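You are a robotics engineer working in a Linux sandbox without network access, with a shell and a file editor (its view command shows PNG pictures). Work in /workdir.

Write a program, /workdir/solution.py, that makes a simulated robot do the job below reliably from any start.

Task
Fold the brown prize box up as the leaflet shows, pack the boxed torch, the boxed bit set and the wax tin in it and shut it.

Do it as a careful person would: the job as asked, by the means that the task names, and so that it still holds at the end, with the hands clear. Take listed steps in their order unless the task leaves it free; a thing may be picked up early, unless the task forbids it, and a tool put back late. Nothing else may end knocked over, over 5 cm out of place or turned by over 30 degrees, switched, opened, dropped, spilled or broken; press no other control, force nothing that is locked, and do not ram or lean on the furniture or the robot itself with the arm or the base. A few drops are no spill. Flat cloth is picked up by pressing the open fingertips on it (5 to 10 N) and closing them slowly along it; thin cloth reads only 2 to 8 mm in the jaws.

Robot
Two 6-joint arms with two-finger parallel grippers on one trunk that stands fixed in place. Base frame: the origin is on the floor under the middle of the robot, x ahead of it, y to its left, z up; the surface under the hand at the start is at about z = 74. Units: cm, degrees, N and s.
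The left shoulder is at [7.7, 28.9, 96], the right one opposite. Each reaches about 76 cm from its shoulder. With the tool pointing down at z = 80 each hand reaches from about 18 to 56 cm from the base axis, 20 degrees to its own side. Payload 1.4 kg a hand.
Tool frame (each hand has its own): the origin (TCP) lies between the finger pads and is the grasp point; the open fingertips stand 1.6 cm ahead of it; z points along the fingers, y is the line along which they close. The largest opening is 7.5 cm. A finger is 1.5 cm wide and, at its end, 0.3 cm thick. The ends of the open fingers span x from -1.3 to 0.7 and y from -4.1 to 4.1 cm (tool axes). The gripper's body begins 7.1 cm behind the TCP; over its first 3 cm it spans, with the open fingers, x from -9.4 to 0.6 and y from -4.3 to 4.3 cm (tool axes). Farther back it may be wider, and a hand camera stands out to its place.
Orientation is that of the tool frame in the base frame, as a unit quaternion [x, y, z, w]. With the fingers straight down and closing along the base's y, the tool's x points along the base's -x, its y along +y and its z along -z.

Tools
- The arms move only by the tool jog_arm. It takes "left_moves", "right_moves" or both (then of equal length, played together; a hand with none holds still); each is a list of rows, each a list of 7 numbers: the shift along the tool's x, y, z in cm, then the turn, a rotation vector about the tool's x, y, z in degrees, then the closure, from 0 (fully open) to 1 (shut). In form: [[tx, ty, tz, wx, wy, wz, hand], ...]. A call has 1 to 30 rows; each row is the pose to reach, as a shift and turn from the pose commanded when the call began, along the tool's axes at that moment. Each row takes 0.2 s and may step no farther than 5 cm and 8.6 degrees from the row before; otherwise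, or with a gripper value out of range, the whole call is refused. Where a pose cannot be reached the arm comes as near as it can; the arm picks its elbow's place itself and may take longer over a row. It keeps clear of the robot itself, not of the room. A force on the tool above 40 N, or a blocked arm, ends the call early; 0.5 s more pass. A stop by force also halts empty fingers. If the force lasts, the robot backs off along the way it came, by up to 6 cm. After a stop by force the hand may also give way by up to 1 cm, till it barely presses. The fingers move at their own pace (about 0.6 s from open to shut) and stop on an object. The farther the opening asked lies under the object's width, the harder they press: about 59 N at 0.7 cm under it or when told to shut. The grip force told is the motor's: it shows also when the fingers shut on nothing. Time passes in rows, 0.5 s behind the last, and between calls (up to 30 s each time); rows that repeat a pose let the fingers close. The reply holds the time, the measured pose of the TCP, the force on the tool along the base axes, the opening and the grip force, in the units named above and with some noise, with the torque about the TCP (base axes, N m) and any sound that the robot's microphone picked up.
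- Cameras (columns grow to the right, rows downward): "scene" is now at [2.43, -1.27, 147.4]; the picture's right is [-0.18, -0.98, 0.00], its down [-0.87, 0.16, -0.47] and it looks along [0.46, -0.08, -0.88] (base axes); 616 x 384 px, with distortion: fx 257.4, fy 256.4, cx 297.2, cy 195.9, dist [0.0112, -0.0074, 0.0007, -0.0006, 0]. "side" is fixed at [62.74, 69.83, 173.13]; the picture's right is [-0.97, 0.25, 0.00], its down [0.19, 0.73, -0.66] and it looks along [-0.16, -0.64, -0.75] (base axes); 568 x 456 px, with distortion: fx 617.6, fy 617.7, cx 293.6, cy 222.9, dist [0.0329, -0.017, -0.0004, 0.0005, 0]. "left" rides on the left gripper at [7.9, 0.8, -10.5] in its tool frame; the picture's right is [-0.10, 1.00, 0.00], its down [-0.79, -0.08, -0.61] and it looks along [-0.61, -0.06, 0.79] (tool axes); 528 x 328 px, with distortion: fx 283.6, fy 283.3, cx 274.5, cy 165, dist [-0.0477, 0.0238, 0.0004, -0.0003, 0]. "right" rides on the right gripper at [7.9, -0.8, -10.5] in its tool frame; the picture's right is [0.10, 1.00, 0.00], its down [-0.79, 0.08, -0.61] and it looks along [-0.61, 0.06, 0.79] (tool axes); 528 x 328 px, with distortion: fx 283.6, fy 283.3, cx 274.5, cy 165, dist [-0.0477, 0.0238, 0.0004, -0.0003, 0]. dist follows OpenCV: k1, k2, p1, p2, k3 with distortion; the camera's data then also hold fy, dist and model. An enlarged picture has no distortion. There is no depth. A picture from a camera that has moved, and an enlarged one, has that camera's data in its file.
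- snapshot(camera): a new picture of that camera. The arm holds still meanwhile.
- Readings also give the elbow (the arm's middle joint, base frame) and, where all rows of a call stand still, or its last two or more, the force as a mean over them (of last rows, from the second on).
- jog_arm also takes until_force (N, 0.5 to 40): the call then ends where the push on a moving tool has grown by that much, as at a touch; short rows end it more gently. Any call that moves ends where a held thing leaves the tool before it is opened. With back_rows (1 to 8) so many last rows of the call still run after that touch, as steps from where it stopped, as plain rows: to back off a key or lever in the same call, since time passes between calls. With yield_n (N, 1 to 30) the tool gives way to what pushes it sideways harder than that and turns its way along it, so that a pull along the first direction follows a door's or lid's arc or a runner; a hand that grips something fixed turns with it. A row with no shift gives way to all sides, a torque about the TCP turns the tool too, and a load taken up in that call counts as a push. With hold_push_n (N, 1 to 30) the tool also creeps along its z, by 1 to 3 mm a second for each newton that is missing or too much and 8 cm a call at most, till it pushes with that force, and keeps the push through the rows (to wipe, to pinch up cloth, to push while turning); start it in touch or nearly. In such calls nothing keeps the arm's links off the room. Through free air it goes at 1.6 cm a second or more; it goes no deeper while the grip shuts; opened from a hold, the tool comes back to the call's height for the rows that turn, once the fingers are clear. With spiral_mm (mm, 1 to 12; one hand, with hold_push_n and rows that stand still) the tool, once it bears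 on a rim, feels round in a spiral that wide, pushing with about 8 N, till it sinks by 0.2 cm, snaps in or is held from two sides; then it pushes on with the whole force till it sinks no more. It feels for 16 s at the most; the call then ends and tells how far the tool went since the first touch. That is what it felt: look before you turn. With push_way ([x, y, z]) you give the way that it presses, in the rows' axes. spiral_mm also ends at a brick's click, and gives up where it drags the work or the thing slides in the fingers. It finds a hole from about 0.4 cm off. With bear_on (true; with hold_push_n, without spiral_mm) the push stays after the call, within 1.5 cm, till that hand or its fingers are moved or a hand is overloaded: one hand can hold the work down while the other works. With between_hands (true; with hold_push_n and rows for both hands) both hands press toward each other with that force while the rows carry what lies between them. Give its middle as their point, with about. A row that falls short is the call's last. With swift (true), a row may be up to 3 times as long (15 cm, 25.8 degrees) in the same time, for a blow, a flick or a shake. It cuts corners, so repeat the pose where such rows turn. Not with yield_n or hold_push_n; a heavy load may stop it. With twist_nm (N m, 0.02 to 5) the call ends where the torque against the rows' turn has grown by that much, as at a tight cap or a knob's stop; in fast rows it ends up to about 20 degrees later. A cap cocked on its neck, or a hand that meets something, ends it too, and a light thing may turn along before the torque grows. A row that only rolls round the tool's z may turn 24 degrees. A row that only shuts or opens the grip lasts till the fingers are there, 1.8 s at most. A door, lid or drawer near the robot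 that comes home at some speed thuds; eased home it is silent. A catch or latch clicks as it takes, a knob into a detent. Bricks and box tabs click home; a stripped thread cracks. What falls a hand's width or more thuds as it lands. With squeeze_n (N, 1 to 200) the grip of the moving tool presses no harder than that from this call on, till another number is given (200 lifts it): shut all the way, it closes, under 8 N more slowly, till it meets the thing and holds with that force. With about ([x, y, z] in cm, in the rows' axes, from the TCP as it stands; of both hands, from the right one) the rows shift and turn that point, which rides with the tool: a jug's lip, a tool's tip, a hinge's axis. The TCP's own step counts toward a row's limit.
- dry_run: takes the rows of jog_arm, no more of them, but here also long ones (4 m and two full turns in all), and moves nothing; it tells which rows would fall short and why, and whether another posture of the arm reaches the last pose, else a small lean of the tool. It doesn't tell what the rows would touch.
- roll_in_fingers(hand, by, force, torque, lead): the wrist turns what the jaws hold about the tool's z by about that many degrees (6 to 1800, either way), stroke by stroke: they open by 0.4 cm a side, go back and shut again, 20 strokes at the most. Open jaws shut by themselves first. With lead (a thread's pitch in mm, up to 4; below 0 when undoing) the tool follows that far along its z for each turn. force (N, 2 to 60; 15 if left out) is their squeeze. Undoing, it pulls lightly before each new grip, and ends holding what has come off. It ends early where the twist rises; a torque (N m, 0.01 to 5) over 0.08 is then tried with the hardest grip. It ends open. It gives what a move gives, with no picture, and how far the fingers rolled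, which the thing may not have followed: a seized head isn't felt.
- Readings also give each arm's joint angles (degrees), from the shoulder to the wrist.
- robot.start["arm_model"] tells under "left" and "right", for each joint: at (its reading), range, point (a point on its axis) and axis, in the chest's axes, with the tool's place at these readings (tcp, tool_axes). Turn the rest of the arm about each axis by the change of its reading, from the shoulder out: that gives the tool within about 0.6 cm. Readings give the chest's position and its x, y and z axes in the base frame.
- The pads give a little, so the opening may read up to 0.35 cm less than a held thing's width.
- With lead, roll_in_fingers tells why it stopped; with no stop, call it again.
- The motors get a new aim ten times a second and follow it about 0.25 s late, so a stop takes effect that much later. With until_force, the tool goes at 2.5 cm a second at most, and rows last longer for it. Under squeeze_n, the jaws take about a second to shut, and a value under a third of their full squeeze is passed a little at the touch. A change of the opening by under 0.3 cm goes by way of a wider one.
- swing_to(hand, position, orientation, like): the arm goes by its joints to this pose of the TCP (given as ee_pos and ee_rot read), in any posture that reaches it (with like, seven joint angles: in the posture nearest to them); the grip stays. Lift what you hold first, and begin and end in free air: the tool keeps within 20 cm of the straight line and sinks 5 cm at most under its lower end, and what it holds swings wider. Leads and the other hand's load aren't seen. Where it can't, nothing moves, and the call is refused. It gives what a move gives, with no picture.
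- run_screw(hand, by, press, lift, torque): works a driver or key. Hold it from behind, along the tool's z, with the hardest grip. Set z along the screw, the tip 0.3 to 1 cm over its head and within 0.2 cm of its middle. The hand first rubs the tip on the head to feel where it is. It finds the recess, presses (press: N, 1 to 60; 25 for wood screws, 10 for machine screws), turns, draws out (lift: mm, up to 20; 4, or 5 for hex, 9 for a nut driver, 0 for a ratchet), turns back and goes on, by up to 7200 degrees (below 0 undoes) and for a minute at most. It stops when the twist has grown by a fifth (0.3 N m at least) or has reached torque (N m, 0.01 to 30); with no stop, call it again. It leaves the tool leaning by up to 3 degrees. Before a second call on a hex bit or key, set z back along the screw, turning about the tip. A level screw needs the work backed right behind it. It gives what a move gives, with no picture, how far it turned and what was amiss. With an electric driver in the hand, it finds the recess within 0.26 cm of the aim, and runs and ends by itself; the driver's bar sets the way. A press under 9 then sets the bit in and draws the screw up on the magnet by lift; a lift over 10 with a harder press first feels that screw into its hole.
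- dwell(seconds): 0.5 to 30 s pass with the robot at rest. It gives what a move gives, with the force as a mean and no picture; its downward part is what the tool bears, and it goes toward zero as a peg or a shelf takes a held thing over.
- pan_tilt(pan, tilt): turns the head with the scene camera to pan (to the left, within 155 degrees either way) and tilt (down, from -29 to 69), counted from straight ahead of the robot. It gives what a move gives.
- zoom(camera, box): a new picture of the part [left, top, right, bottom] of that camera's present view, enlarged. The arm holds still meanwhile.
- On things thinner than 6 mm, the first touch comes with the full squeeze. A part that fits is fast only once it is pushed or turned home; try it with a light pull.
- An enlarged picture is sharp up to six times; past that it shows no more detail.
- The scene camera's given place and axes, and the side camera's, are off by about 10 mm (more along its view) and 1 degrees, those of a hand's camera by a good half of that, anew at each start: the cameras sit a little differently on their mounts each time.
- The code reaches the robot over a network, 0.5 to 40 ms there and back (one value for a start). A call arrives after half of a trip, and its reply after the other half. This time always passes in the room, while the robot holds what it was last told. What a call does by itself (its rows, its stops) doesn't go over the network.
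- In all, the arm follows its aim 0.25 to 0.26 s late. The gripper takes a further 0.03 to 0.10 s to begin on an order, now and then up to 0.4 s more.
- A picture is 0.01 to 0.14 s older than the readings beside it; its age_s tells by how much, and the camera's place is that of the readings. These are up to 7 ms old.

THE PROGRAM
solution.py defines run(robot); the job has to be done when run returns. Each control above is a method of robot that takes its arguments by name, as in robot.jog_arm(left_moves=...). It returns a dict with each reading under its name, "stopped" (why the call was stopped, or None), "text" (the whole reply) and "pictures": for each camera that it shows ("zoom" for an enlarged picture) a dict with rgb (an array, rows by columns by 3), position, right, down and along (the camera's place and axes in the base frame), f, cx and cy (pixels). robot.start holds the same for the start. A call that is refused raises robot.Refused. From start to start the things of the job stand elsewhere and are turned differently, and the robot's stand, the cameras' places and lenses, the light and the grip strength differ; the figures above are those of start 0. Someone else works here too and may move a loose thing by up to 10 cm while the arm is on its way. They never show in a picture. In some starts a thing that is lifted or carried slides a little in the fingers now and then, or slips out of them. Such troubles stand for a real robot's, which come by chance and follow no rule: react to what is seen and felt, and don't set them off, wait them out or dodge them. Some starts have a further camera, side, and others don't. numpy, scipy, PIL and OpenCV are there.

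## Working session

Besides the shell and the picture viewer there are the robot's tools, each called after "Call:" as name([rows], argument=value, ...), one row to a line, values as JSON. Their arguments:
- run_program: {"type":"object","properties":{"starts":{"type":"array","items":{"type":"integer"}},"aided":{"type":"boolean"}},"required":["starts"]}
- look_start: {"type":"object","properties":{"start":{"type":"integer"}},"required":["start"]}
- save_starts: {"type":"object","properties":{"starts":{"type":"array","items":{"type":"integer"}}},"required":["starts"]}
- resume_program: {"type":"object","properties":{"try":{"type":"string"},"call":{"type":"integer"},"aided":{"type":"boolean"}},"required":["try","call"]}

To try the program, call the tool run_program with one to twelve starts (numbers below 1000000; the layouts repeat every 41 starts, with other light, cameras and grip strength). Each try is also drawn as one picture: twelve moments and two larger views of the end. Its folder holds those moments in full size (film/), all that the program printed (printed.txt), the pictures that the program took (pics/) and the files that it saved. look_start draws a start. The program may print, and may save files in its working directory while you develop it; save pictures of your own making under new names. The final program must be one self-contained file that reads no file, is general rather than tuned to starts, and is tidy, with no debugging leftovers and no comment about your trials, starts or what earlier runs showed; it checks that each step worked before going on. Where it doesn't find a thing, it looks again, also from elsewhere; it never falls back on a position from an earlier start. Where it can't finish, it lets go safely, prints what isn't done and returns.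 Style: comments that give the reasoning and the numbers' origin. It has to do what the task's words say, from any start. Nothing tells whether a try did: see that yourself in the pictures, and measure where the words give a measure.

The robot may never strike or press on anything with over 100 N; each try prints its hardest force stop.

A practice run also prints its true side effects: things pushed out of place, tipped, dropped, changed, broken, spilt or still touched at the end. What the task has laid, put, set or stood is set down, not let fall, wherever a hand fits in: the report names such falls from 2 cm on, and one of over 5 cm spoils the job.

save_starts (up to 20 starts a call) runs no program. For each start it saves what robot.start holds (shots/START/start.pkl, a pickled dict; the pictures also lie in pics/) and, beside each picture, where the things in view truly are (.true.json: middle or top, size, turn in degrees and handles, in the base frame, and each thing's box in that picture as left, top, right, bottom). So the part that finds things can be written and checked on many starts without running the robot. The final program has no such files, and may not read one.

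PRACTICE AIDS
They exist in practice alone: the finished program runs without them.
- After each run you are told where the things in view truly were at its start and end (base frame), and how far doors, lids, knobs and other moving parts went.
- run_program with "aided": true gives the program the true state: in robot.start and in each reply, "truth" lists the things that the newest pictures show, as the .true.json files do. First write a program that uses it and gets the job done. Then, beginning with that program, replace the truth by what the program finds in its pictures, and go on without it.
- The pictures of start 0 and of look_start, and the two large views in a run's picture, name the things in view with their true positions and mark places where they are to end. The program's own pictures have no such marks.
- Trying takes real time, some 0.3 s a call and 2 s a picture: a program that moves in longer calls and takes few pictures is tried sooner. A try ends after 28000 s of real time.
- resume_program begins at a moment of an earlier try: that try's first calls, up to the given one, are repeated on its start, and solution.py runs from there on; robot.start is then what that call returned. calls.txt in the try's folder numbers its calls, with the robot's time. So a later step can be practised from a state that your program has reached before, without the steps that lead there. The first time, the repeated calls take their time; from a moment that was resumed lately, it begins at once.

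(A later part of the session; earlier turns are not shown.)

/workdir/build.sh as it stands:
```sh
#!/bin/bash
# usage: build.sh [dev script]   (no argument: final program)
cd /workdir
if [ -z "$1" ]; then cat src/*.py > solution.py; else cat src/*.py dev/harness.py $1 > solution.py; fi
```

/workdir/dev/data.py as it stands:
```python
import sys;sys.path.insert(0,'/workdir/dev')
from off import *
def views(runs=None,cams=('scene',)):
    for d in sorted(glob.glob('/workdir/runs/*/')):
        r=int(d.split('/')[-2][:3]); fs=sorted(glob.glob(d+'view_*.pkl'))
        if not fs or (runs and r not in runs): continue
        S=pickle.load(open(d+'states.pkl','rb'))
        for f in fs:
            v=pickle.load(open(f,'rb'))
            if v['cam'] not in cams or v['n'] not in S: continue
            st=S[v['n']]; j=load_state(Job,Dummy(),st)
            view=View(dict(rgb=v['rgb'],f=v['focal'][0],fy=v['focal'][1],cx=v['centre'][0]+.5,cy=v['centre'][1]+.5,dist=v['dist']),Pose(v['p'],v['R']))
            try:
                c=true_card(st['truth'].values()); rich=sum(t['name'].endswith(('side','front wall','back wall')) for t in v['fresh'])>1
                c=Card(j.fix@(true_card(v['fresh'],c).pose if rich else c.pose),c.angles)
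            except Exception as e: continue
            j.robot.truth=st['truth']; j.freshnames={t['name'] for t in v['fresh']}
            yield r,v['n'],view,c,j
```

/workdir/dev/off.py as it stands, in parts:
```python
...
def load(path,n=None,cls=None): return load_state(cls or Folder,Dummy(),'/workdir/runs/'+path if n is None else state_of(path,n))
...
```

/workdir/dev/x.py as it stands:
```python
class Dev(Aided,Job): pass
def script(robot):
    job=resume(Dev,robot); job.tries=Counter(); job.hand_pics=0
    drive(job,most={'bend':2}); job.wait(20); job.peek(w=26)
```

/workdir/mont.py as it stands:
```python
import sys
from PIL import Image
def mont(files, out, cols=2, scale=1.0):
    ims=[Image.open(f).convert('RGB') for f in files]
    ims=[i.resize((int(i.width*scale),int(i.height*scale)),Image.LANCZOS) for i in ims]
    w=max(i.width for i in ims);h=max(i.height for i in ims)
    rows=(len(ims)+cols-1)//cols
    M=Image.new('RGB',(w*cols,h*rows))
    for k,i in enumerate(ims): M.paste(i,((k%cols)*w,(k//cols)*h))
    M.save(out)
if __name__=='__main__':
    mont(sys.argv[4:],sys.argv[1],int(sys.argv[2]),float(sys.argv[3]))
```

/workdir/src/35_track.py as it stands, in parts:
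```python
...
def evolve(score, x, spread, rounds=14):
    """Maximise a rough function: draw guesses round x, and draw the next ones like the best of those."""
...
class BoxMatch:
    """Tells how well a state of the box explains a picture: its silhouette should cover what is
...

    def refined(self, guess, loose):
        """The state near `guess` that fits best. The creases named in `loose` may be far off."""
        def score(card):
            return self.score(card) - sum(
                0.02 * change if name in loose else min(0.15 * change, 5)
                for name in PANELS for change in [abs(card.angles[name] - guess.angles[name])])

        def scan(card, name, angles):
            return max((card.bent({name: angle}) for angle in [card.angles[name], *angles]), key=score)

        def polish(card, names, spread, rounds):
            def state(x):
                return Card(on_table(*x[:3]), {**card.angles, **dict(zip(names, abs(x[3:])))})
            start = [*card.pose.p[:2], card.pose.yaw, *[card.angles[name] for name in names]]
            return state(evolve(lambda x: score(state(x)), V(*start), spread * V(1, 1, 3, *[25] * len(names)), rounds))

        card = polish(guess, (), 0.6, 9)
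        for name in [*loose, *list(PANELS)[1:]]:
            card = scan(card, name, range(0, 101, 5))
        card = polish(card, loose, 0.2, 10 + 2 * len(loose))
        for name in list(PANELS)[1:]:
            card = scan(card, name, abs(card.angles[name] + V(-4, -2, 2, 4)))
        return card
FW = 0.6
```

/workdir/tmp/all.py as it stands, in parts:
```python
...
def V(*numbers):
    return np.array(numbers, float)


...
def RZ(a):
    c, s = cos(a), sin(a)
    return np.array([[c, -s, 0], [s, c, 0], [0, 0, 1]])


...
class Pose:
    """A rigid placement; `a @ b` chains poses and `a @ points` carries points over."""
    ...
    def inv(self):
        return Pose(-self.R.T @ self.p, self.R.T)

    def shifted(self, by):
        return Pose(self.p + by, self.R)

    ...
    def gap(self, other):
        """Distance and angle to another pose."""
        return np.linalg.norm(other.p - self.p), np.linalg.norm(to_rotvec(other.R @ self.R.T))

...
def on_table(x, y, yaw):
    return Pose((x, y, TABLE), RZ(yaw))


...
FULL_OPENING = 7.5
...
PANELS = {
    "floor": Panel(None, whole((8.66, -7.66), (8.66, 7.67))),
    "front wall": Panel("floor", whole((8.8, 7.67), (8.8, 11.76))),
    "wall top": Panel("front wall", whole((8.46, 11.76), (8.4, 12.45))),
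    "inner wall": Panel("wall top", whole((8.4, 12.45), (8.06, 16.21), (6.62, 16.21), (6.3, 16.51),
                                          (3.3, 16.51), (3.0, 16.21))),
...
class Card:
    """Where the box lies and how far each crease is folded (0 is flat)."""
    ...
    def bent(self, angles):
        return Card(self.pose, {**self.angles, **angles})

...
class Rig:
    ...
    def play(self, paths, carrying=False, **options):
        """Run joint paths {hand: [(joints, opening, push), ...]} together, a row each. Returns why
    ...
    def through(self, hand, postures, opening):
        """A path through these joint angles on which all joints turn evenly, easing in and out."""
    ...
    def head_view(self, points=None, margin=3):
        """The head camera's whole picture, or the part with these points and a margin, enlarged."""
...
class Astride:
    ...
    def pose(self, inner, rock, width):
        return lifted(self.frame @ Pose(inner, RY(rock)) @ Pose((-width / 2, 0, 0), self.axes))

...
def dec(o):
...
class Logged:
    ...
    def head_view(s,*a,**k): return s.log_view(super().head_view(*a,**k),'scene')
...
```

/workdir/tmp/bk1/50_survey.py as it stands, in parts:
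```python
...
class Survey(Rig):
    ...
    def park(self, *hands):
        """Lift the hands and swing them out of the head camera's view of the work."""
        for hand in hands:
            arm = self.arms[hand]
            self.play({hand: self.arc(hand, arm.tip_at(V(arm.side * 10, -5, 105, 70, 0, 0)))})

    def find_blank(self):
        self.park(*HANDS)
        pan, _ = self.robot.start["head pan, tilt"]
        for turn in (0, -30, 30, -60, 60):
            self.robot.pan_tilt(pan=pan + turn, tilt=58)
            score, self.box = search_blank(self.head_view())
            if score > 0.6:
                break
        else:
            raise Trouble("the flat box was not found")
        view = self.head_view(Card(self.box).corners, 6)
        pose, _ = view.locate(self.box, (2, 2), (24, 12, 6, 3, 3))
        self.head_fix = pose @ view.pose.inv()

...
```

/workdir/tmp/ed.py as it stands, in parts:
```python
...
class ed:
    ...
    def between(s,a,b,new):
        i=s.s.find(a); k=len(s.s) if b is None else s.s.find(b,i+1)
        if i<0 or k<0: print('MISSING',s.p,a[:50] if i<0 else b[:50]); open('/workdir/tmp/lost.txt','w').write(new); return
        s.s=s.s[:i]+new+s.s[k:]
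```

```bash
cd /workdir && PYTHONPATH=tmp python - <<'E'
from ed import ed
with ed('src/35_track.py') as f:
    f.between('    def refined(self, guess, loose):','FW = 0.6','''    def best(self, guesses):
        """The state that fits best, sought from each of these guesses. It is likelier that a crease
        lies between the angles guessed for it than elsewhere; that matters for a flap whose
        silhouette is the same whether it leans to or from the camera."""
        names = list(PANELS)[1:]
        angles = V(*[[guess.angles[name] for name in names] for guess in guesses])
        low, high = angles.min(0), angles.max(0)
        loose = [name for name, span in zip(names, high - low) if span > 3]

        def score(card):
            folds = V(*[card.angles[name] for name in names])
            return self.score(card) - np.minimum(0.2 * abs(folds - np.clip(folds, low, high)), 8).sum()

        def scan(card, name, angles):
            return max((card.bent({name: angle}) for angle in [card.angles[name], *angles]), key=score)

        def polish(card, free, spread, rounds):
            def state(x):
                return Card(on_table(*x[:3]), {**card.angles, **dict(zip(free, abs(x[3:])))})
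            start = V(*card.pose.p[:2], card.pose.yaw, *[card.angles[name] for name in free])
            return state(evolve(lambda x: score(state(x)), start, V(spread, spread, 3 * spread, *[6] * len(free)), rounds))

        def rough(card):
            card = polish(card, (), 0.7, 6)
            for name in loose:
                card = scan(card, name, range(0, 101, 6))
            return polish(card, loose, 0.25, 5)

        card = max(map(rough, guesses), key=score)
        card = polish(card, loose, 0.12, 8 + len(loose))
        for name in names:
            card = scan(card, name, [*range(0, 101, 10), *abs(card.angles[name] + V(-6, -3, 3, 6))])
        return polish(card, (), 0.06, 4)
''')
E
tail -5 src/35_track.py; cat tmp/ed.py; cat > dev/t1.py <<'E'
import sys;sys.path.insert(0,'/workdir/dev')
from data import *
import time
runs=[int(a) for a in sys.argv[1:]] or None
ab=lambda n:''.join(w[0] for w in n.split()) if 'wing' not in n else n[0]+'W'
for r,n,view,c,j in views(runs):
    S=pickle.load(open(glob.glob(f'/workdir/runs/{r:03d}_*/states.pkl')[0],'rb'))
    ks=[k for k in S if k<n]
    if not ks: continue
    prev=[int(f[-8:-4]) for f in glob.glob(f'/workdir/runs/{r:03d}_*/view_*.pkl') if int(f[-8:-4])<n and pickle.load(open(f,'rb'))['cam']=='scene']
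    g=dec(S[max(prev) if prev else min(ks)]['state']['card'])
    loose=[k for k in PANELS if abs(c.angles[k]-g.angles[k])>3]
    if not loose: continue
    hope=g.bent({k:min(c.angles[k]+8,max(90,c.angles[k])) for k in loose})
    if g.pose.gap(c.pose)[0]>3: hope=Card(c.pose.shifted(V(.7,-.5,0)),hope.angles)
    t=time.time(); m=BoxMatch(view,g.pose.p); e=m.best([hope,g]); t=time.time()-t
    d=c.pose.inv()@e.pose
    print(r,n,'%.1fs d(%.1f,%.1f,%.1f) ds%.0f'%(t,*d.p[:2],d.yaw,m.score(e)-m.score(c)),*[f"{ab(k)}{'*'*(k in loose)}{c.angles[k]:.0f}>{e.angles[k]:.0f}" for k in PANELS if abs(c.angles[k]-e.angles[k])>5 or k in loose])
E
OMP_NUM_THREADS=1 python dev/t1.py 2>&1 | tail -110
```

```text
        card = polish(card, loose, 0.12, 8 + len(loose))
        for name in names:
            card = scan(card, name, [*range(0, 101, 10), *abs(card.angles[name] + V(-6, -3, 3, 6))])
        return polish(card, (), 0.06, 4)
FW = 0.6
"""usage: with ed('src/x.py') as f: f.rep(a,b); f.between(a,b,new)  -- failures are reported, the rest is still written"""
class ed:
    def __init__(s,p): s.p='/workdir/'+p; s.s=open(s.p).read()
    def __enter__(s): return s
    def __exit__(s,*a): open(s.p,'w').write(s.s)
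    def rep(s,a,b):
        if a not in s.s: print('MISSING',s.p,a[:70])
        s.s=s.s.replace(a,b)
    def between(s,a,b,new):
        i=s.s.find(a); k=len(s.s) if b is None else s.s.find(b,i+1)
        if i<0 or k<0: print('MISSING',s.p,a[:50] if i<0 else b[:50]); open('/workdir/tmp/lost.txt','w').write(new); return
        s.s=s.s[:i]+new+s.s[k:]
31 82 0.8s d(0.1,-0.0,-0.0) ds5 ns*4>4
31 96 0.8s d(0.1,-0.0,-0.0) ds1 ns*24>24
31 110 0.8s d(0.0,-0.0,-0.0) ds0 ns*49>49
31 120 0.8s d(-0.0,-0.0,-0.2) ds1 ns*49>49
31 130 0.8s d(0.0,-0.0,-0.1) ds0 ns*50>50
31 140 0.8s d(0.0,-0.0,-0.1) ds1 ns*50>49
32 82 0.8s d(0.0,-0.0,0.1) ds1 ns*21>20
32 99 0.8s d(0.2,-0.1,-0.8) ds12 ns*31>30
32 112 0.8s d(0.0,-0.0,-0.0) ds1 ns*75>75
32 125 0.8s d(0.2,-0.0,-0.2) ds4 fs*6>4
32 140 0.8s d(0.1,-0.0,-0.2) ds2 fs*11>8
32 153 0.7s d(0.1,0.0,-0.4) ds5 fs*7>9
33 102 0.8s d(0.1,-0.0,-0.0) ds2 ns*16>14
34 94 0.8s d(0.1,-0.1,0.1) ds7 ns*26>25
34 107 0.8s d(0.2,-0.0,0.3) ds10 ns*37>36
34 120 0.8s d(0.0,-0.0,0.0) ds1 ns*76>77
34 140 0.8s d(0.1,-0.0,0.3) ds4 fs*8>7
34 159 0.8s d(0.1,-0.0,-0.5) ds5 fs*17>12
34 176 0.8s d(0.0,0.0,-0.7) ds9 fs*24>18
35 146 0.8s d(-0.1,-0.1,0.8) ds18 fs*17>12
35 160 0.7s d(0.0,-0.0,0.0) ds1 fs*9>10
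36 141 0.8s d(0.1,-0.0,-0.0) ds1 fs*8>6
41 154 0.8s d(0.1,-0.0,-0.6) ds8 fs*16>12
44 138 0.8s d(0.1,-0.0,0.0) ds2 fs*10>9
44 156 0.8s d(0.0,-0.0,0.0) ds1 fs*29>26
45 139 0.8s d(0.0,-0.0,0.0) ds1 fs*10>10
45 159 0.9s d(0.1,-0.0,-0.2) ds1 fs*62>64
45 167 0.8s d(0.1,-0.0,-0.2) ds1 fs*78>80
45 180 0.8s d(0.0,-0.0,0.1) ds3 nfe*77>80
45 190 0.8s d(0.2,-0.1,-0.2) ds2 fs*71>76 ffe*76>74
45 240 0.9s d(0.0,-0.0,0.1) ds4 fw*17>17
46 263 1.0s d(-0.0,-0.2,-0.1) ds21 fw*63>50 wt*26>32 ffe*79>77
47 270 0.9s d(-0.1,-0.0,0.3) ds4 fw*53>56 ns*69>72
47 280 0.8s d(0.1,0.0,1.5) ds29 ns*77>77
47 288 0.8s d(0.0,-0.0,-0.0) ds2 fs*78>80
48 258 0.9s d(3.3,2.5,21.1) ds60 fw*28>25 iw*26>19
49 260 0.8s d(0.0,-0.1,0.2) ds4 iw*53>54
50 258 0.8s d(0.0,-0.0,0.1) ds4 iw*49>49
50 269 0.7s d(0.1,-0.0,-0.1) ds3 fw*9>0 iw*39>47
51 263 0.9s d(-0.0,-0.0,0.0) ds1 fw*47>48 iw*45>46
51 289 0.9s d(0.2,-0.0,-0.2) ds4 fw*52>53 fs*75>78
52 262 0.9s d(-0.0,-0.1,0.1) ds2 fw*42>43 iw*54>54
52 304 1.1s d(0.1,-0.0,-0.1) ds4 fw*54>55 iw*58>58 ns*77>76 fs*79>81 ffe*79>79
53 261 1.0s d(0.1,-0.0,0.0) ds4 fw*55>55 wt*4>7 ns*70>71
54 264 0.9s d(-0.0,-0.0,0.1) ds2 fw*42>44 iw*49>48
54 308 1.1s d(0.1,-0.0,-0.0) ds2 fw*53>54 iw*73>73 ns*77>76 fs*79>80
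55 262 0.9s d(-0.0,-0.0,0.1) ds1 fw*46>47 iw*45>46
55 304 1.2s d(0.1,0.0,-0.1) ds1 fw*52>52 wt*29>36 iw*72>70 ns*77>76 fs*79>80
56 263 0.9s d(-0.0,-0.0,0.2) ds1 fw*43>44 wt*44>46
56 292 1.0s d(0.1,-0.0,-0.1) ds2 fw*52>52 ns*77>76 fs*78>81
57 261 0.9s d(-0.0,-0.1,0.2) ds3 fw*44>44 iw*43>46
57 291 1.2s d(0.1,-0.0,-0.1) ds3 fw*52>51 wt*5>9 iw*61>59 ns*77>75 fs*78>81
58 261 0.9s d(0.0,-0.0,0.1) ds2 fw*44>43 iw*43>49
58 308 1.2s d(-0.4,0.6,-4.0) ds97 fw*52>55 wt*38>45 iw*71>60 ns*78>80 fs*79>78
59 261 0.9s d(0.0,-0.0,0.1) ds2 fw*45>45 iw*44>44
59 318 1.4s d(0.1,-0.0,-0.3) ds2 fw*89>90 wt*89>70 iw*90>79 ns*89>88 nfe*90>86 fs*89>91 ffe*90>87
59 328 0.8s d(0.1,-0.1,-0.2) ds2 nbe*82>82
59 338 0.8s d(0.1,-0.0,-0.2) ds2 fbe*82>82
59 357 0.8s d(0.1,-0.0,-0.2) ds1 nW*18>17
60 261 0.9s d(-0.0,-0.1,0.1) ds2 fw*44>45 iw*45>46
60 306 1.4s d(0.2,-0.1,-0.1) ds5 fw*89>90 wt*86>82 iw*93>87 ns*89>88 nfe*90>87 fs*89>91 ffe*90>88
60 316 0.8s d(0.1,-0.0,-0.2) ds4 nbe*83>84
60 326 0.8s d(0.1,-0.0,0.1) ds2 fbe*80>80
60 353 0.8s d(0.3,0.1,-0.7) ds11 nW*35>36
60 361 0.8s d(0.2,0.1,-0.6) ds10 nW*70>71
60 388 0.8s d(0.2,0.0,-0.5) ds5 fW*27>28
61 365 0.8s d(0.1,-0.0,-0.2) ds2 nW*41>41
61 379 0.8s d(0.1,-0.0,-0.3) ds2 nW*50>51
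61 389 0.9s d(0.1,0.0,-0.1) ds2 nW*77>80
61 422 0.8s d(0.1,0.0,-0.1) ds2 fW*21>19
61 443 0.8s d(0.0,0.1,0.2) ds5 fW*27>23
62 344 0.8s d(0.1,-0.0,-0.0) ds0 nW*21>21
62 353 0.8s d(0.1,-0.0,-0.2) ds2 nW*77>79
62 371 0.8s d(-0.0,0.1,0.2) ds6 fW*18>16
62 380 0.8s d(0.2,0.1,-0.6) ds8 fW*77>79
62 398 0.8s d(0.1,0.1,-0.6) ds6 lf*22>23
62 407 0.8s d(0.1,-0.0,-0.0) ds3 lf*76>79
62 417 0.8s d(0.1,-0.0,-0.2) ds3 bw*16>16
63 424 0.9s d(0.0,-0.1,-0.4) ds2 bw*8>6 l*11>16
64 417 0.8s d(0.1,0.1,-0.4) ds2 bw*18>18
64 433 1.1s d(0.1,-0.2,-0.9) ds36 bw*51>43 l*5>12 nbe*90>89 fbe*86>90
64 444 0.7s d(0.0,-0.6,-1.1) ds-9 fw89>80 bw*44>50 nbe*85>90
64 505 1.0s d(-0.3,0.0,10.1) ds209 fw89>80 bw*81>54 l*24>22 nbe*89>86 fbe*90>88
65 514 0.8s d(1.5,-0.2,-10.7) ds125 fw89>70 bw*67>48 l*28>30
66 523 1.3s d(-0.1,0.3,1.3) ds17 bw*90>91 l*93>92 lf*87>78 nbe*90>85 nW*87>81 fbe*90>86 fW*87>78
```

```bash
cd /workdir && PYTHONPATH=tmp python - <<'E'
from ed import ed
with ed('src/35_track.py') as f:
    f.between('        def polish(card, free, spread, rounds):','FW = 0.6','''        def polish(card, free, spread, rounds):
            def state(x):
                return Card(on_table(*x[:3]), {**card.angles, **dict(zip(free, abs(x[3:])))})
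            start = V(*card.pose.p[:2], card.pose.yaw, *[card.angles[name] for name in free])
            return state(evolve(lambda x: score(state(x)), start, spread * V(1, 1, 3, *[12] * len(free)), rounds))

        def rough(card):
            card = polish(card, loose, 1.0, 7)
            for name in loose:
                card = scan(card, name, range(0, 101, 6))
            return polish(card, loose, 0.4, 6)

        card = polish(max(map(rough, guesses), key=score), loose, 0.25, 10 + len(loose))
        for name in names:
            card = scan(card, name, [*range(0, 101, 10), *abs(card.angles[name] + V(-6, -3, 3, 6))])
        return polish(card, (), 0.06, 4)
''')
E
cat > dev/t2.py <<'E'
import sys;sys.path.insert(0,'/workdir/dev')
from data import *
import time
runs=[int(a) for a in sys.argv[1:]] or None
ab=lambda n:''.join(w[0] for w in n.split()) if 'wing' not in n else n[0]+'W'
rng=np.random.default_rng(1);N=0;T=0
for r,n,view,c,j in views(runs):
    S=pickle.load(open(glob.glob(f'/workdir/runs/{r:03d}_*/states.pkl')[0],'rb'))
    ks=[k for k in S if k<n]
    if not ks or r==48: continue
    prev=[int(f[-8:-4]) for f in glob.glob(f'/workdir/runs/{r:03d}_*/view_*.pkl') if int(f[-8:-4])<n and pickle.load(open(f,'rb'))['cam']=='scene']
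    g=dec(S[max(prev) if prev else min(ks)]['state']['card'])
    loose=[k for k in PANELS if abs(c.angles[k]-g.angles[k])>3]
    if not loose: continue
    m=BoxMatch(view,g.pose.p); ref=m.best([c,Card(c.pose,g.angles)])
    P=ref.pose@Pose((*rng.normal(0,1,2),0),RZ(rng.normal(0,3)))
    hope=Card(P,g.bent({k:abs(ref.angles[k]+rng.uniform(-10,20)) for k in loose}).angles)
    t=time.time();  e=m.best([hope,Card(P,g.angles)]); T+=time.time()-t;N+=1
    d=ref.pose.inv()@e.pose
    bad=[f"{ab(k)}{'*'*(k in loose)}{c.angles[k]:.0f}/{ref.angles[k]:.0f}>{e.angles[k]:.0f}" for k in PANELS if abs(ref.angles[k]-e.angles[k])>6]
    if bad or abs(d.p).max()>0.12: print(r,n,'d(%.1f,%.1f,%.1f) ds%.0f'%(*d.p[:2],d.yaw,m.score(e)-m.score(ref)),*bad)
print(N,T/N)
E
OMP_NUM_THREADS=1 python dev/t2.py 2>&1 | tail -50
```

```text
46 263 d(-0.0,-0.0,0.0) ds-0 wt*26/21>29
47 270 d(-0.1,0.0,0.2) ds-0
54 308 d(0.2,0.0,-0.4) ds-2
55 304 d(0.1,-0.0,-0.1) ds1 wt*29/28>20 iw*72/72>83
58 308 d(0.0,-0.0,-0.1) ds-1 wt*38/36>29 iw*71/70>80
59 318 d(0.0,0.0,-0.1) ds-1 wt*89/87>80 iw*90/74>84
60 306 d(0.0,0.0,-0.0) ds-1 fw*89/89>101 wt*86/83>40 iw*93/88>46
61 422 d(-0.0,-0.0,0.1) ds-1 fW*21/18>11
64 433 d(0.1,0.1,0.4) ds2 bw*51/48>40 l*5/1>11
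64 505 d(0.1,0.0,0.0) ds2 l*24/17>23
66 523 d(0.0,0.0,-0.0) ds4 lf*87/80>98 nbe*90/86>100 nW*87/78>100
84 0.9729582979565575
```

```bash
cd /workdir && ls shots/3 shots/3/pics; python - <<'E'
import json,glob,collections
names=collections.Counter()
for s in range(20):
    T={}
    for f in glob.glob(f'shots/{s}/pics/*.true.json'):
        d=json.load(open(f)); d=d if isinstance(d,list) else d.get('things',d)
        for t in d: T[t['name']]=t
    for n in T:
        if not n.startswith('brown prize box '): names[n]+=1
    print(s,*[f"{n.split()[-1]}({T[n]['centre'][0]:.0f},{T[n]['centre'][1]:.0f},{T[n].get('yaw',0):.0f})" for n in T if not n.startswith('brown prize box ') and 'centre' in T[n] and (n in('brown prize box','boxed torch','boxed bit set','wax tin') or 'leaflet' in n)])
print(names)
E
python mont.py tmp/m.png 2 1 shots/{1,3,9,12}/pics/000_scene.png
```

```text
shots/3:
pics
start.pkl

shots/3/pics:
000_left.json
000_left.png
000_left.true.json
000_right.json
000_right.png
000_right.true.json
000_scene.json
000_scene.png
000_scene.true.json
000_side.json
000_side.png
000_side.true.json
0 box(49,-16,173) torch(52,11,-61) set(43,14,120) tin(29,3,-83)
1 box(51,-4,169) torch(44,28,159) set(41,17,133) tin(53,16,89)
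2 box(37,-7,-177) torch(53,19,51) set(34,15,17) tin(23,13,-109)
3 box(44,-10,164) torch(60,13,-9) set(49,13,90) tin(38,16,-103)
4 box(39,-6,-178) torch(57,26,-166) set(50,18,159) tin(36,25,-71)
5 box(44,-18,177) torch(58,15,-135) set(43,15,172) tin(45,5,171)
6 box(42,-8,170) torch(61,22,-26) set(44,15,113) tin(33,22,81)
7 box(44,-8,-177) torch(53,11,-22) set(39,14,-152) tin(58,20,-107)
8 box(40,-3,-168) torch(54,19,-163) set(41,28,106) tin(56,27,100)
9 box(32,-35,131) torch(65,-20,-86) set(54,-22,162) tin(42,-10,122)
10 box(44,-12,-163) torch(42,11,2) set(53,22,78) tin(54,10,-104)
11 box(46,-13,180) torch(35,24,65) set(52,20,-27) tin(37,9,137)
12 box(41,-19,-160) torch(49,20,10) set(48,9,-77) tin(38,5,-42)
13 box(47,-10,171) torch(55,20,-165) set(43,22,-42) tin(42,14,-8)
14 box(37,-7,177) torch(50,17,160) set(49,26,94) tin(28,23,115)
15 box(36,-9,-176) torch(51,28,-35) set(40,26,-70) tin(32,18,-8)
16 box(40,-12,-177) torch(55,19,-179) set(30,15,-155) tin(40,22,174)
17 box(42,-6,-178) torch(66,15,-32) set(42,14,145) tin(52,18,72)
18 box(42,-15,180) torch(44,18,-172) set(51,8,-101) tin(59,17,27)
19 box(36,-18,159) torch(54,17,-37) set(42,9,51) tin(33,6,-38)
Counter({'brown prize box': 20, 'boxed torch': 20, 'boxed bit set': 20, 'wax tin': 20, 'steel ball': 18, 'teal cell': 11, 'thumb nut': 11, 'control board': 2})
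```

View /workdir/tmp/m.png

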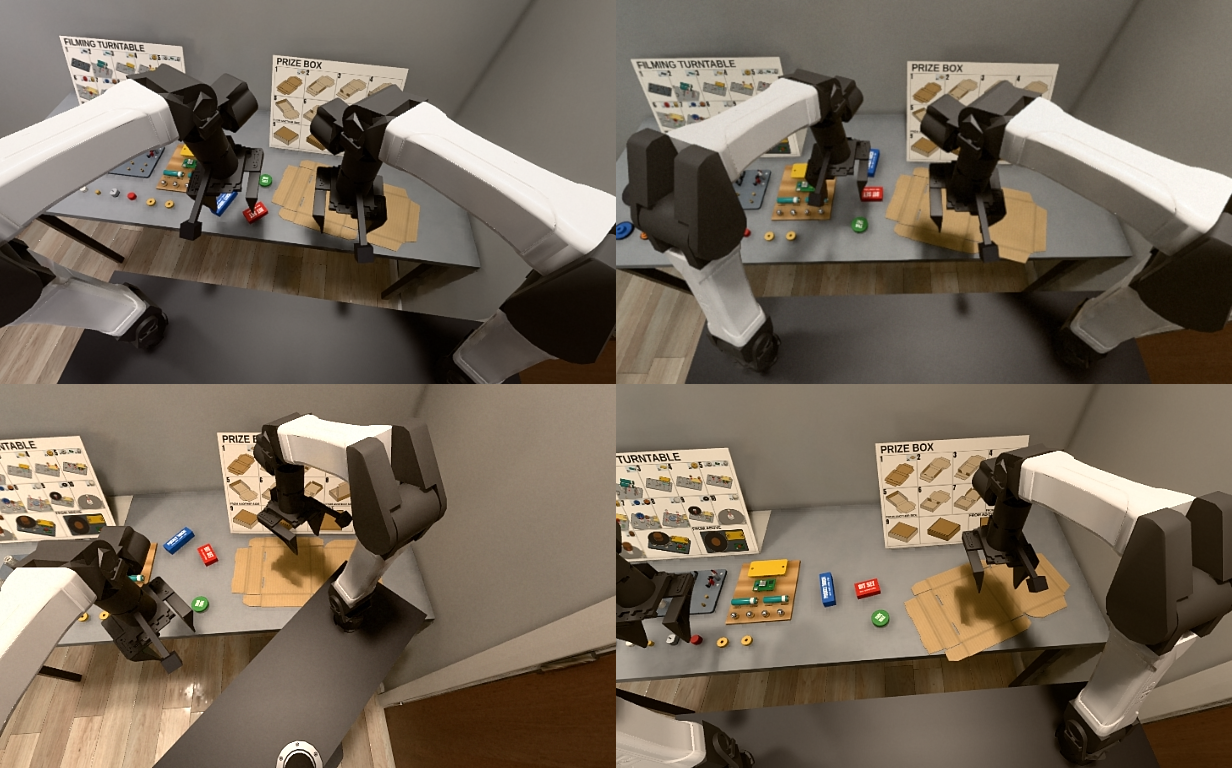

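```bash
cd /workdir && cat dev/feas.py dev/feas2.py dev/mock0.py; sed -n 244,258p src/70_fold.py
```

```text
import sys;sys.path.insert(0,'/workdir/dev')
from off import *
import time,os
class Stop(Exception): pass
class J(Packer):
    def noted(s,b): s.best=b; raise Stop
    def dry_run(s,rows): return []
j=load('010_start16/ck_cal.pkl',cls=J); upgrade(j)
for a in j.arms.values(): a.errors*=0
def score(f):
    try: f()
    except Stop: return '%s%3d'%(j.best[1].hand[0],round(j.best[0]*10))
    except Trouble as e: return '  --' if 'no hand' in str(e) else '  xx'
def steps(x,y,yaw,far=4):
    j.card=Card(on_table(x,y,yaw)); j.backdrop=j.card.pose@Pose((12.7+far,0,0)); out=[]
    for it,p in zip(j.items,((52,24,-20),(42,24,50),(33,24,0))): it.pose=Pose((p[0],p[1],74+it.size[2]/2),RZ(p[2]))
    def do(f,**ang):
        t=time.time(); out.append(score(f)); T.append(time.time()-t); j.card=j.card.bent({k.replace('_',' '):v for k,v in ang.items()})
    if os.environ.get('LATE'):
        j.card=j.card.bent({n:90 if 'front' in n or 'side' in n or n in FRONT_CHAIN else 78 for n in PANELS if n not in('floor','back wall','lid')}); return late(x,y,yaw,do,out)
    for s in SIDES: do(lambda:(setattr(j,'card',j.card.bent({s+' side':20})),j.clamp_stroke(s+' side',142)),**{s+' side':77})
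    for s in SIDES: do(lambda:j.ear_stroke(s+' front ear',135),**{s+' front ear':78})
    do(j.crease_stroke,front_wall=46,inner_wall=45)
    do(j.front_stroke,front_wall=90,wall_top=90,inner_wall=90,near_side=90,far_side=90,near_front_ear=90,far_front_ear=90)
    for s in SIDES: do(lambda:j.ear_stroke(s+' back ear',135),**{s+' back ear':78})
    for n in('near wing','far wing','lid flap'): do(lambda:(setattr(j,'card',j.card.bent({n:20})),j.clamp_stroke(n,150 if 'flap' in n else 135)),**{n:78})
    late(x,y,yaw,do,out)
def late(x,y,yaw,do,out):
    do(j.lid_lift,back_wall=20,lid=0); do(j.back_stroke,back_wall=50,lid=8)
    for it in j.items:
        do(lambda:j.pack_stroke(it))
        if out[-1][0]!=' ': it.pose=j.best[1].detail[0]
    spots=np.array([j.card.pose.inv()@(it.pose@V(0,0,it.size[2]/2)) for it in j.items if j.is_packed(it)] or [V(0,3,0.3)])
    do(j.shut_stroke)
    print('%3d %3d %3d '%(x,y,yaw),' '.join(out),flush=True)
if __name__=='__main__':
    print('               ns   fs  nfe  ffe  pre roll  nbe  fbe   nW   fW flap lift back  tor  bit  tin shut')
    for a in sys.argv[1:]:
        T=[]; steps(*map(float,a.split(',')))
    print(np.round(T,1))
import sys;sys.path.insert(0,'/workdir/dev')
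from feas import *
class Q(J):
    def noted(s,b): s.log.append('%3d'%round(b[0]*10))
    def play(s,paths,**k):
        for h,p in paths.items(): a=s.arms[h]; a.aim=a.q=p[-1][0]; a.asked_opening=a.opening=p[-1][1]; a.push=p[-1][2]
    def wait(s,*a,**k): pass
    peek=note=settle=wait
j.__class__=Q
for a in sys.argv[1:]:
    x,y,yaw=map(float,a.split(',')); j.log=[]
    for arm in j.arms.values(): arm.aim=arm.q=arm.parked
    j.card=Card(on_table(x,y,yaw),{**{n:90 if 'front' in n or 'side' in n or n in FRONT_CHAIN else 77 for n in PANELS if n!='floor'},'back wall':44,'lid':5})
    j.backdrop=j.card.pose@Pose((16.7,0,0))
    for it in j.items: it.pose=j.card.pose@Pose((0,0,1.3))
    try: j.shut_stroke()
    except Trouble as e: j.log.append(str(e))
    print(a,*j.log)
import sys,pickle,json,glob,runpy,numpy as np,os
sys.path.insert(0,'/workdir/dev')
from kin import *
class Mock:
    class Refused(Exception): pass
    def __init__(s,n):
        s.start=pickle.load(open(f'/workdir/shots/{n}/start.pkl','rb')); T={}
        for f in glob.glob(f'/workdir/shots/{n}/pics/*.true.json'):
            for t in json.load(open(f))['things']: T[t['name']]=t
        s.start['truth']=list(T.values()); s.r=dict(s.start); s.mock=True; s.t=0;s.n=0
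    def reply(s,**k): s.n+=1; return dict(s.r,time=s.t,**k)
    def put(s,h,p,R):
        q=ik(1 if h=='left' else -1,p,R); assert margin(q)>0,(h,p,q)
        s.r[h+'_ee_pos']=list(p); s.r[h+'_ee_rot']=list(Rot.from_matrix(R).as_quat())
    def swing_to(s,hand,position,orientation,**k): s.put(hand,V(*position),Rot.from_quat(orientation).as_matrix()); s.t+=2; return s.reply()
    def jog_arm(s,**k):
        for h in('left','right'):
            rows=k.get(h+'_moves')
            if rows:
                p=V(*s.r[h+'_ee_pos']);R=Rot.from_quat(s.r[h+'_ee_rot']).as_matrix(); last=np.zeros(7); n=len(rows)
                for r in np.array(rows):
                    assert np.linalg.norm(r[:3]-last[:3])<=5 and np.linalg.norm(rotvec(from_rotvec(r[3:6]).T@from_rotvec(last[3:6])))<=8.6,(r,last)
                    s.put(h,p+R@r[:3],R@from_rotvec(r[3:6])); last=r
                s.r[h+'_opening']=7.5*(1-r[6])
        s.t+=0.5+0.2*n
        return s.reply()
    def dry_run(s,**k):
        assert all(len(v)<=30 for v in k.values()); return s.reply(text='every row is in reach')
    def zoom(s,camera,box): return s.reply(pictures={'zoom':s.start['pictures'][camera]})
    def __getattr__(s,n): return lambda **k:s.reply()
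m=Mock(sys.argv[1]); m.at=tuple(map(int,sys.argv[2:4])); os.chdir('/workdir/tmp'); runpy.run_path('/workdir/solution.py')['run'](m); print('mock ok',m.t,m.n)
            self.go(hand, place, speed=3)
            self.note('', hand, *FRONT_CHAIN)
            if place is stops[-6]:
                self.wait(SET_TIME - 2)
        self.wait(SET_TIME - 1)
        self.peek()
        self.go(hand, *stops[-3:], speed=5)
        self.unpin(hold)

    def ear_strokes(self, name, most):
        wall, angles = PANELS[name].parent, self.card.angles         # the push on the ear also rights its wall
        cards = [self.card.bent({name: angle, wall: np.interp(angle - angles[name], (0, 30), (angles[wall], max(angles[wall], 85)))})
                 for angle in np.linspace(angles[name], most, 9)]
        spot = V(-3.2, -0.3 * np.sign(self.card.frame[name].R[2, 1]), 0)
        strokes = []
```

```bash
cd /workdir && cat src/20_arm.py
```

```text
# ------------------------------------------------------------------ the arms
# Link lengths and joint ranges are those of robot.start["arm_model"]. Joints are counted
# here as: base turn, shoulder, elbow, wrist pitch, wrist yaw, roll.

UPPER_ARM, FOREARM, WRIST_LINK = 26.4, V(24.5, 0, 6.0), 7.4
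WRIST_TO_TCP = V(4.4, 0, 16.63)
FOREARM_BEND = atan2(FOREARM[2], FOREARM[0])
TOOL_AXES = np.array([[0, 0, 1.0], [0, 1, 0], [-1, 0, 0]])
# The elbow is kept 8 degrees short of straight, where the arm has no defined posture.
JOINT_RANGE = np.array([[-140, 140], [-88, 118], [FOREARM_BEND + 8, 175], [-88, 88], [-88, 88], [-118, 118]])
# All planning is for the point between the fingertips: 1.6 cm ahead, less what they give.
TIP = Pose((0, 0, 1.45))
FULL_OPENING = 7.5
# Friction leaves each joint this far behind its command, and gear play leaves each link
# this far behind its reading (degrees, measured in free air).
LAG = V(0.2, 0.8, 0.5, 0.5, 0.55, 0.45)
PLAY = V(0.16, 0.05, 0.02, 0.03, 0.05, 0.04)
# Torque per degree that a joint is held off its command (N m, from pressing on the table).
STIFFNESS = np.radians([80, 80, 80, 10, 10, 10])
# Spread of what the calibration finds: joint zeros, shift and tilt of the arm's foot,
# shift and turn of the camera on the hand, and errors of the two long links.
ARM_SPREAD = np.r_[1, 1, 1, 4, 3, 3, 2, 1, 0.5, 0.5, 1.5, [0.5] * 3, [0.4] * 3, 0.15, 0.15]


def joint_margin(q):
    return min((q - JOINT_RANGE[:, 0]).min(), (JOINT_RANGE[:, 1] - q).min())


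def in_range(q):
    return np.clip(q, JOINT_RANGE[:, 0] + 2, JOINT_RANGE[:, 1] - 2)


class Arm:
    """One arm's kinematics, both as the robot reckons them and as they truly are."""

    lost = False            # a stop has left the commanded pose uncertain

    def __init__(self, name, reply):
        self.name = name
        self.side = 1 if name == "left" else -1
        self.foot = V(6, 30 * self.side, 96)
        self.parked = V(self.side * 25, -20, 112, 70, 0, 0)       # out of the head camera's way
        self.errors = np.zeros(len(ARM_SPREAD))
        self.heading = np.zeros(6)          # the way each joint last moved, -1 to 1
        self.read(reply)
        self.resync()
        self.asked_opening = self.opening
        self.mount = self.read_pose.inv() @ camera_pose(reply["pictures"][name])

    def read(self, reply):
        turn = Rotation.from_quat(reply[self.name + "_ee_rot"]).as_matrix()
        self.read_pose = Pose(reply[self.name + "_ee_pos"], turn)
        self.q = self.nominal_joints(self.read_pose)
        self.opening = reply[self.name + "_opening"]
        self.force = V(*reply[self.name + "_force"])

    def resync(self):
        """After a stop the robot takes the measured pose as the commanded one."""
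        self.commanded, self.aim, self.lost = self.read_pose, self.q.copy(), True
        self.trim, self.push = np.zeros(6), np.zeros(6)

    def links(self, q, stretch=(0, 0)):
        """Shoulder, elbow, wrist joint and wrist centre, the wrist's yaw axis, and the TCP."""
        R = RZ(q[0])
        shoulder = self.foot + 2 * R[:, 0]
        R = R @ RY(q[1])
        elbow = shoulder + (UPPER_ARM + stretch[0]) * R[:, 2]
        R = R @ RY(q[2] - 90)
        wrist = elbow + R @ FOREARM + stretch[1] * R[:, 0]
        R = R @ RY(q[3])
        centre, axis = wrist + WRIST_LINK * R[:, 0], R[:, 2]
        R = R @ RZ(q[4]) @ RX(q[5]) @ TOOL_AXES
        return np.array([shoulder, elbow, wrist, centre]), axis, Pose(centre + R @ WRIST_TO_TCP, R)

    def nominal_pose(self, q):
        return self.links(q)[2]

    def nominal_joints(self, tcp):
        w = tcp @ -WRIST_TO_TCP - self.foot
        turn = atan2(w[1], w[0])
        M = RZ(-turn) @ tcp.R @ TOOL_AXES.T
        pitch = atan2(-M[2, 0], M[0, 0])
        out = np.hypot(w[0], w[1]) - 2 - WRIST_LINK * cos(pitch)
        up = w[2] + WRIST_LINK * sin(pitch)
        fore = np.linalg.norm(FOREARM)
        bend = np.degrees(np.arccos(np.clip(
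            (out ** 2 + up ** 2 - UPPER_ARM ** 2 - fore ** 2) / (2 * UPPER_ARM * fore), -1, 1)))
        shoulder = atan2(out, up) - atan2(fore * sin(bend), UPPER_ARM + fore * cos(bend))
        elbow = bend + FOREARM_BEND
        return V(turn, shoulder, elbow, pitch - shoulder - elbow + 90,
                 atan2(M[1, 0], np.hypot(M[1, 1], M[1, 2])), atan2(-M[1, 2], M[1, 1]))

    def stand(self, errors):
        """From the frame in which the robot reckons this arm to the true one."""
        tilt = from_rotvec(V(errors[9], errors[10], 0))
        return Pose(self.foot + errors[6:9] - tilt @ self.foot, tilt)

    @staticmethod
    def sag(q):
        """How far the hand's weight bends the joints beyond their readings (fitted to pictures)."""
        pitch = q[1] + q[2] + q[3] - 90
        on_pitch = cos(pitch) * (0.95 + 0.53 * cos(q[4])) + 0.08 * sin(pitch)      # N m
        on_yaw = -0.53 * sin(pitch) * sin(q[4])
        return V(0, 0, -0.008 * (q[2] - 85), 0.28 * on_pitch + 0.17 * np.tanh(10 * on_pitch),
                 0.12 * np.tanh(10 * on_yaw), 0)

    def true_tcp(self, q, errors):
        return self.stand(errors) @ self.links(q + errors[:6] + self.sag(q), errors[17:])[2]

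    def true_camera(self, q, errors):
        return self.true_tcp(q, errors) @ self.mount.nudged(errors[11:17])

    def tip_at(self, q):
        return self.true_tcp(q, self.errors) @ TIP

    def joints_for(self, tip):
        """Joint angles that put the fingertips truly at this pose."""
        tcp = self.stand(self.errors).inv() @ tip @ TIP.inv()
        q = self.nominal_joints(tcp)
        q = self.nominal_joints(tcp.shifted(self.links(q)[2].p - self.links(q, self.errors[17:])[2].p))
        return q - self.errors[:6] - self.sag(q - self.errors[:6])

    @property
    def link_angles(self):
        return self.q - PLAY * self.heading

    @property
    def tip(self):
        return self.tip_at(self.link_angles)

    @property
    def target(self):
        return self.tip_at(self.aim)

    def levers(self, q):
        """Joint torques (N m) per unit of force (N) and of torque (N cm) at the fingertips."""
        joints, yaw_axis, tcp = self.links(q + self.errors[:6])
        across = RZ(q[0])[:, 1]
        axes = np.array([V(0, 0, 1), across, across, across, yaw_axis, tcp.R[:, 2]])
        origins = np.vstack([self.foot, joints, joints[3]])
        return np.c_[np.cross(axes, tcp @ TIP.p - origins), axes] / 100

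    @property
    def felt(self):
        """The force that the fingertips exert, from how far the joints are held off their command.
        The soft wrist tells its sideways part to about half a newton."""
        held_off = self.nominal_joints(self.commanded) - self.q
        return np.linalg.lstsq(self.levers(self.q)[:, :3] / (STIFFNESS * LAG)[:, None], held_off / LAG, rcond=None)[0]

    def strain(self, q, push):
        """How far the command must lie beyond q for this push. It is kept within 12 cm and
        19 degrees, since much more makes the robot take the arm for blocked."""
        if not push.any():
            return push
        strain = self.levers(q) @ push / STIFFNESS
        return strain / max(1, *(self.nominal_pose(q).gap(self.nominal_pose(q + strain)) / V(12, 19)))

    def lead(self, q, push):
        """Take q as the next aim and return the pose to command for it, with friction allowed
        for and so that the fingertips exert `push` (force and torque) there."""
        self.heading = np.clip(self.heading + (q - self.aim) / 0.1, -1, 1)
        self.aim, self.push = q, push
        return self.nominal_pose(q + (LAG + PLAY) * self.heading + self.trim + self.strain(q, push))
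```

```bash
cd /workdir && PYTHONPATH=tmp python - <<'E'
from ed import ed
with ed('src/50_survey.py') as f:
    f.between('        for hand in hands:\n            arm = self.arms[hand]','    def find_blank','''        self.play({hand: self.through(hand, [self.arms[hand].parked], FULL_OPENING) for hand in hands})

''')
E
cat > dev/x.py <<'E'
class Dev(Logged,Job): pass
def script(robot):
    job=Dev(robot); job.find_blank()
    for n in ('boxed torch','boxed bit set','wax tin'):
        if n in robot.truth: job.head_view(V(robot.truth[n]['centre']),9)
E
./build.sh dev/x.py
```

```text
(no output)
```

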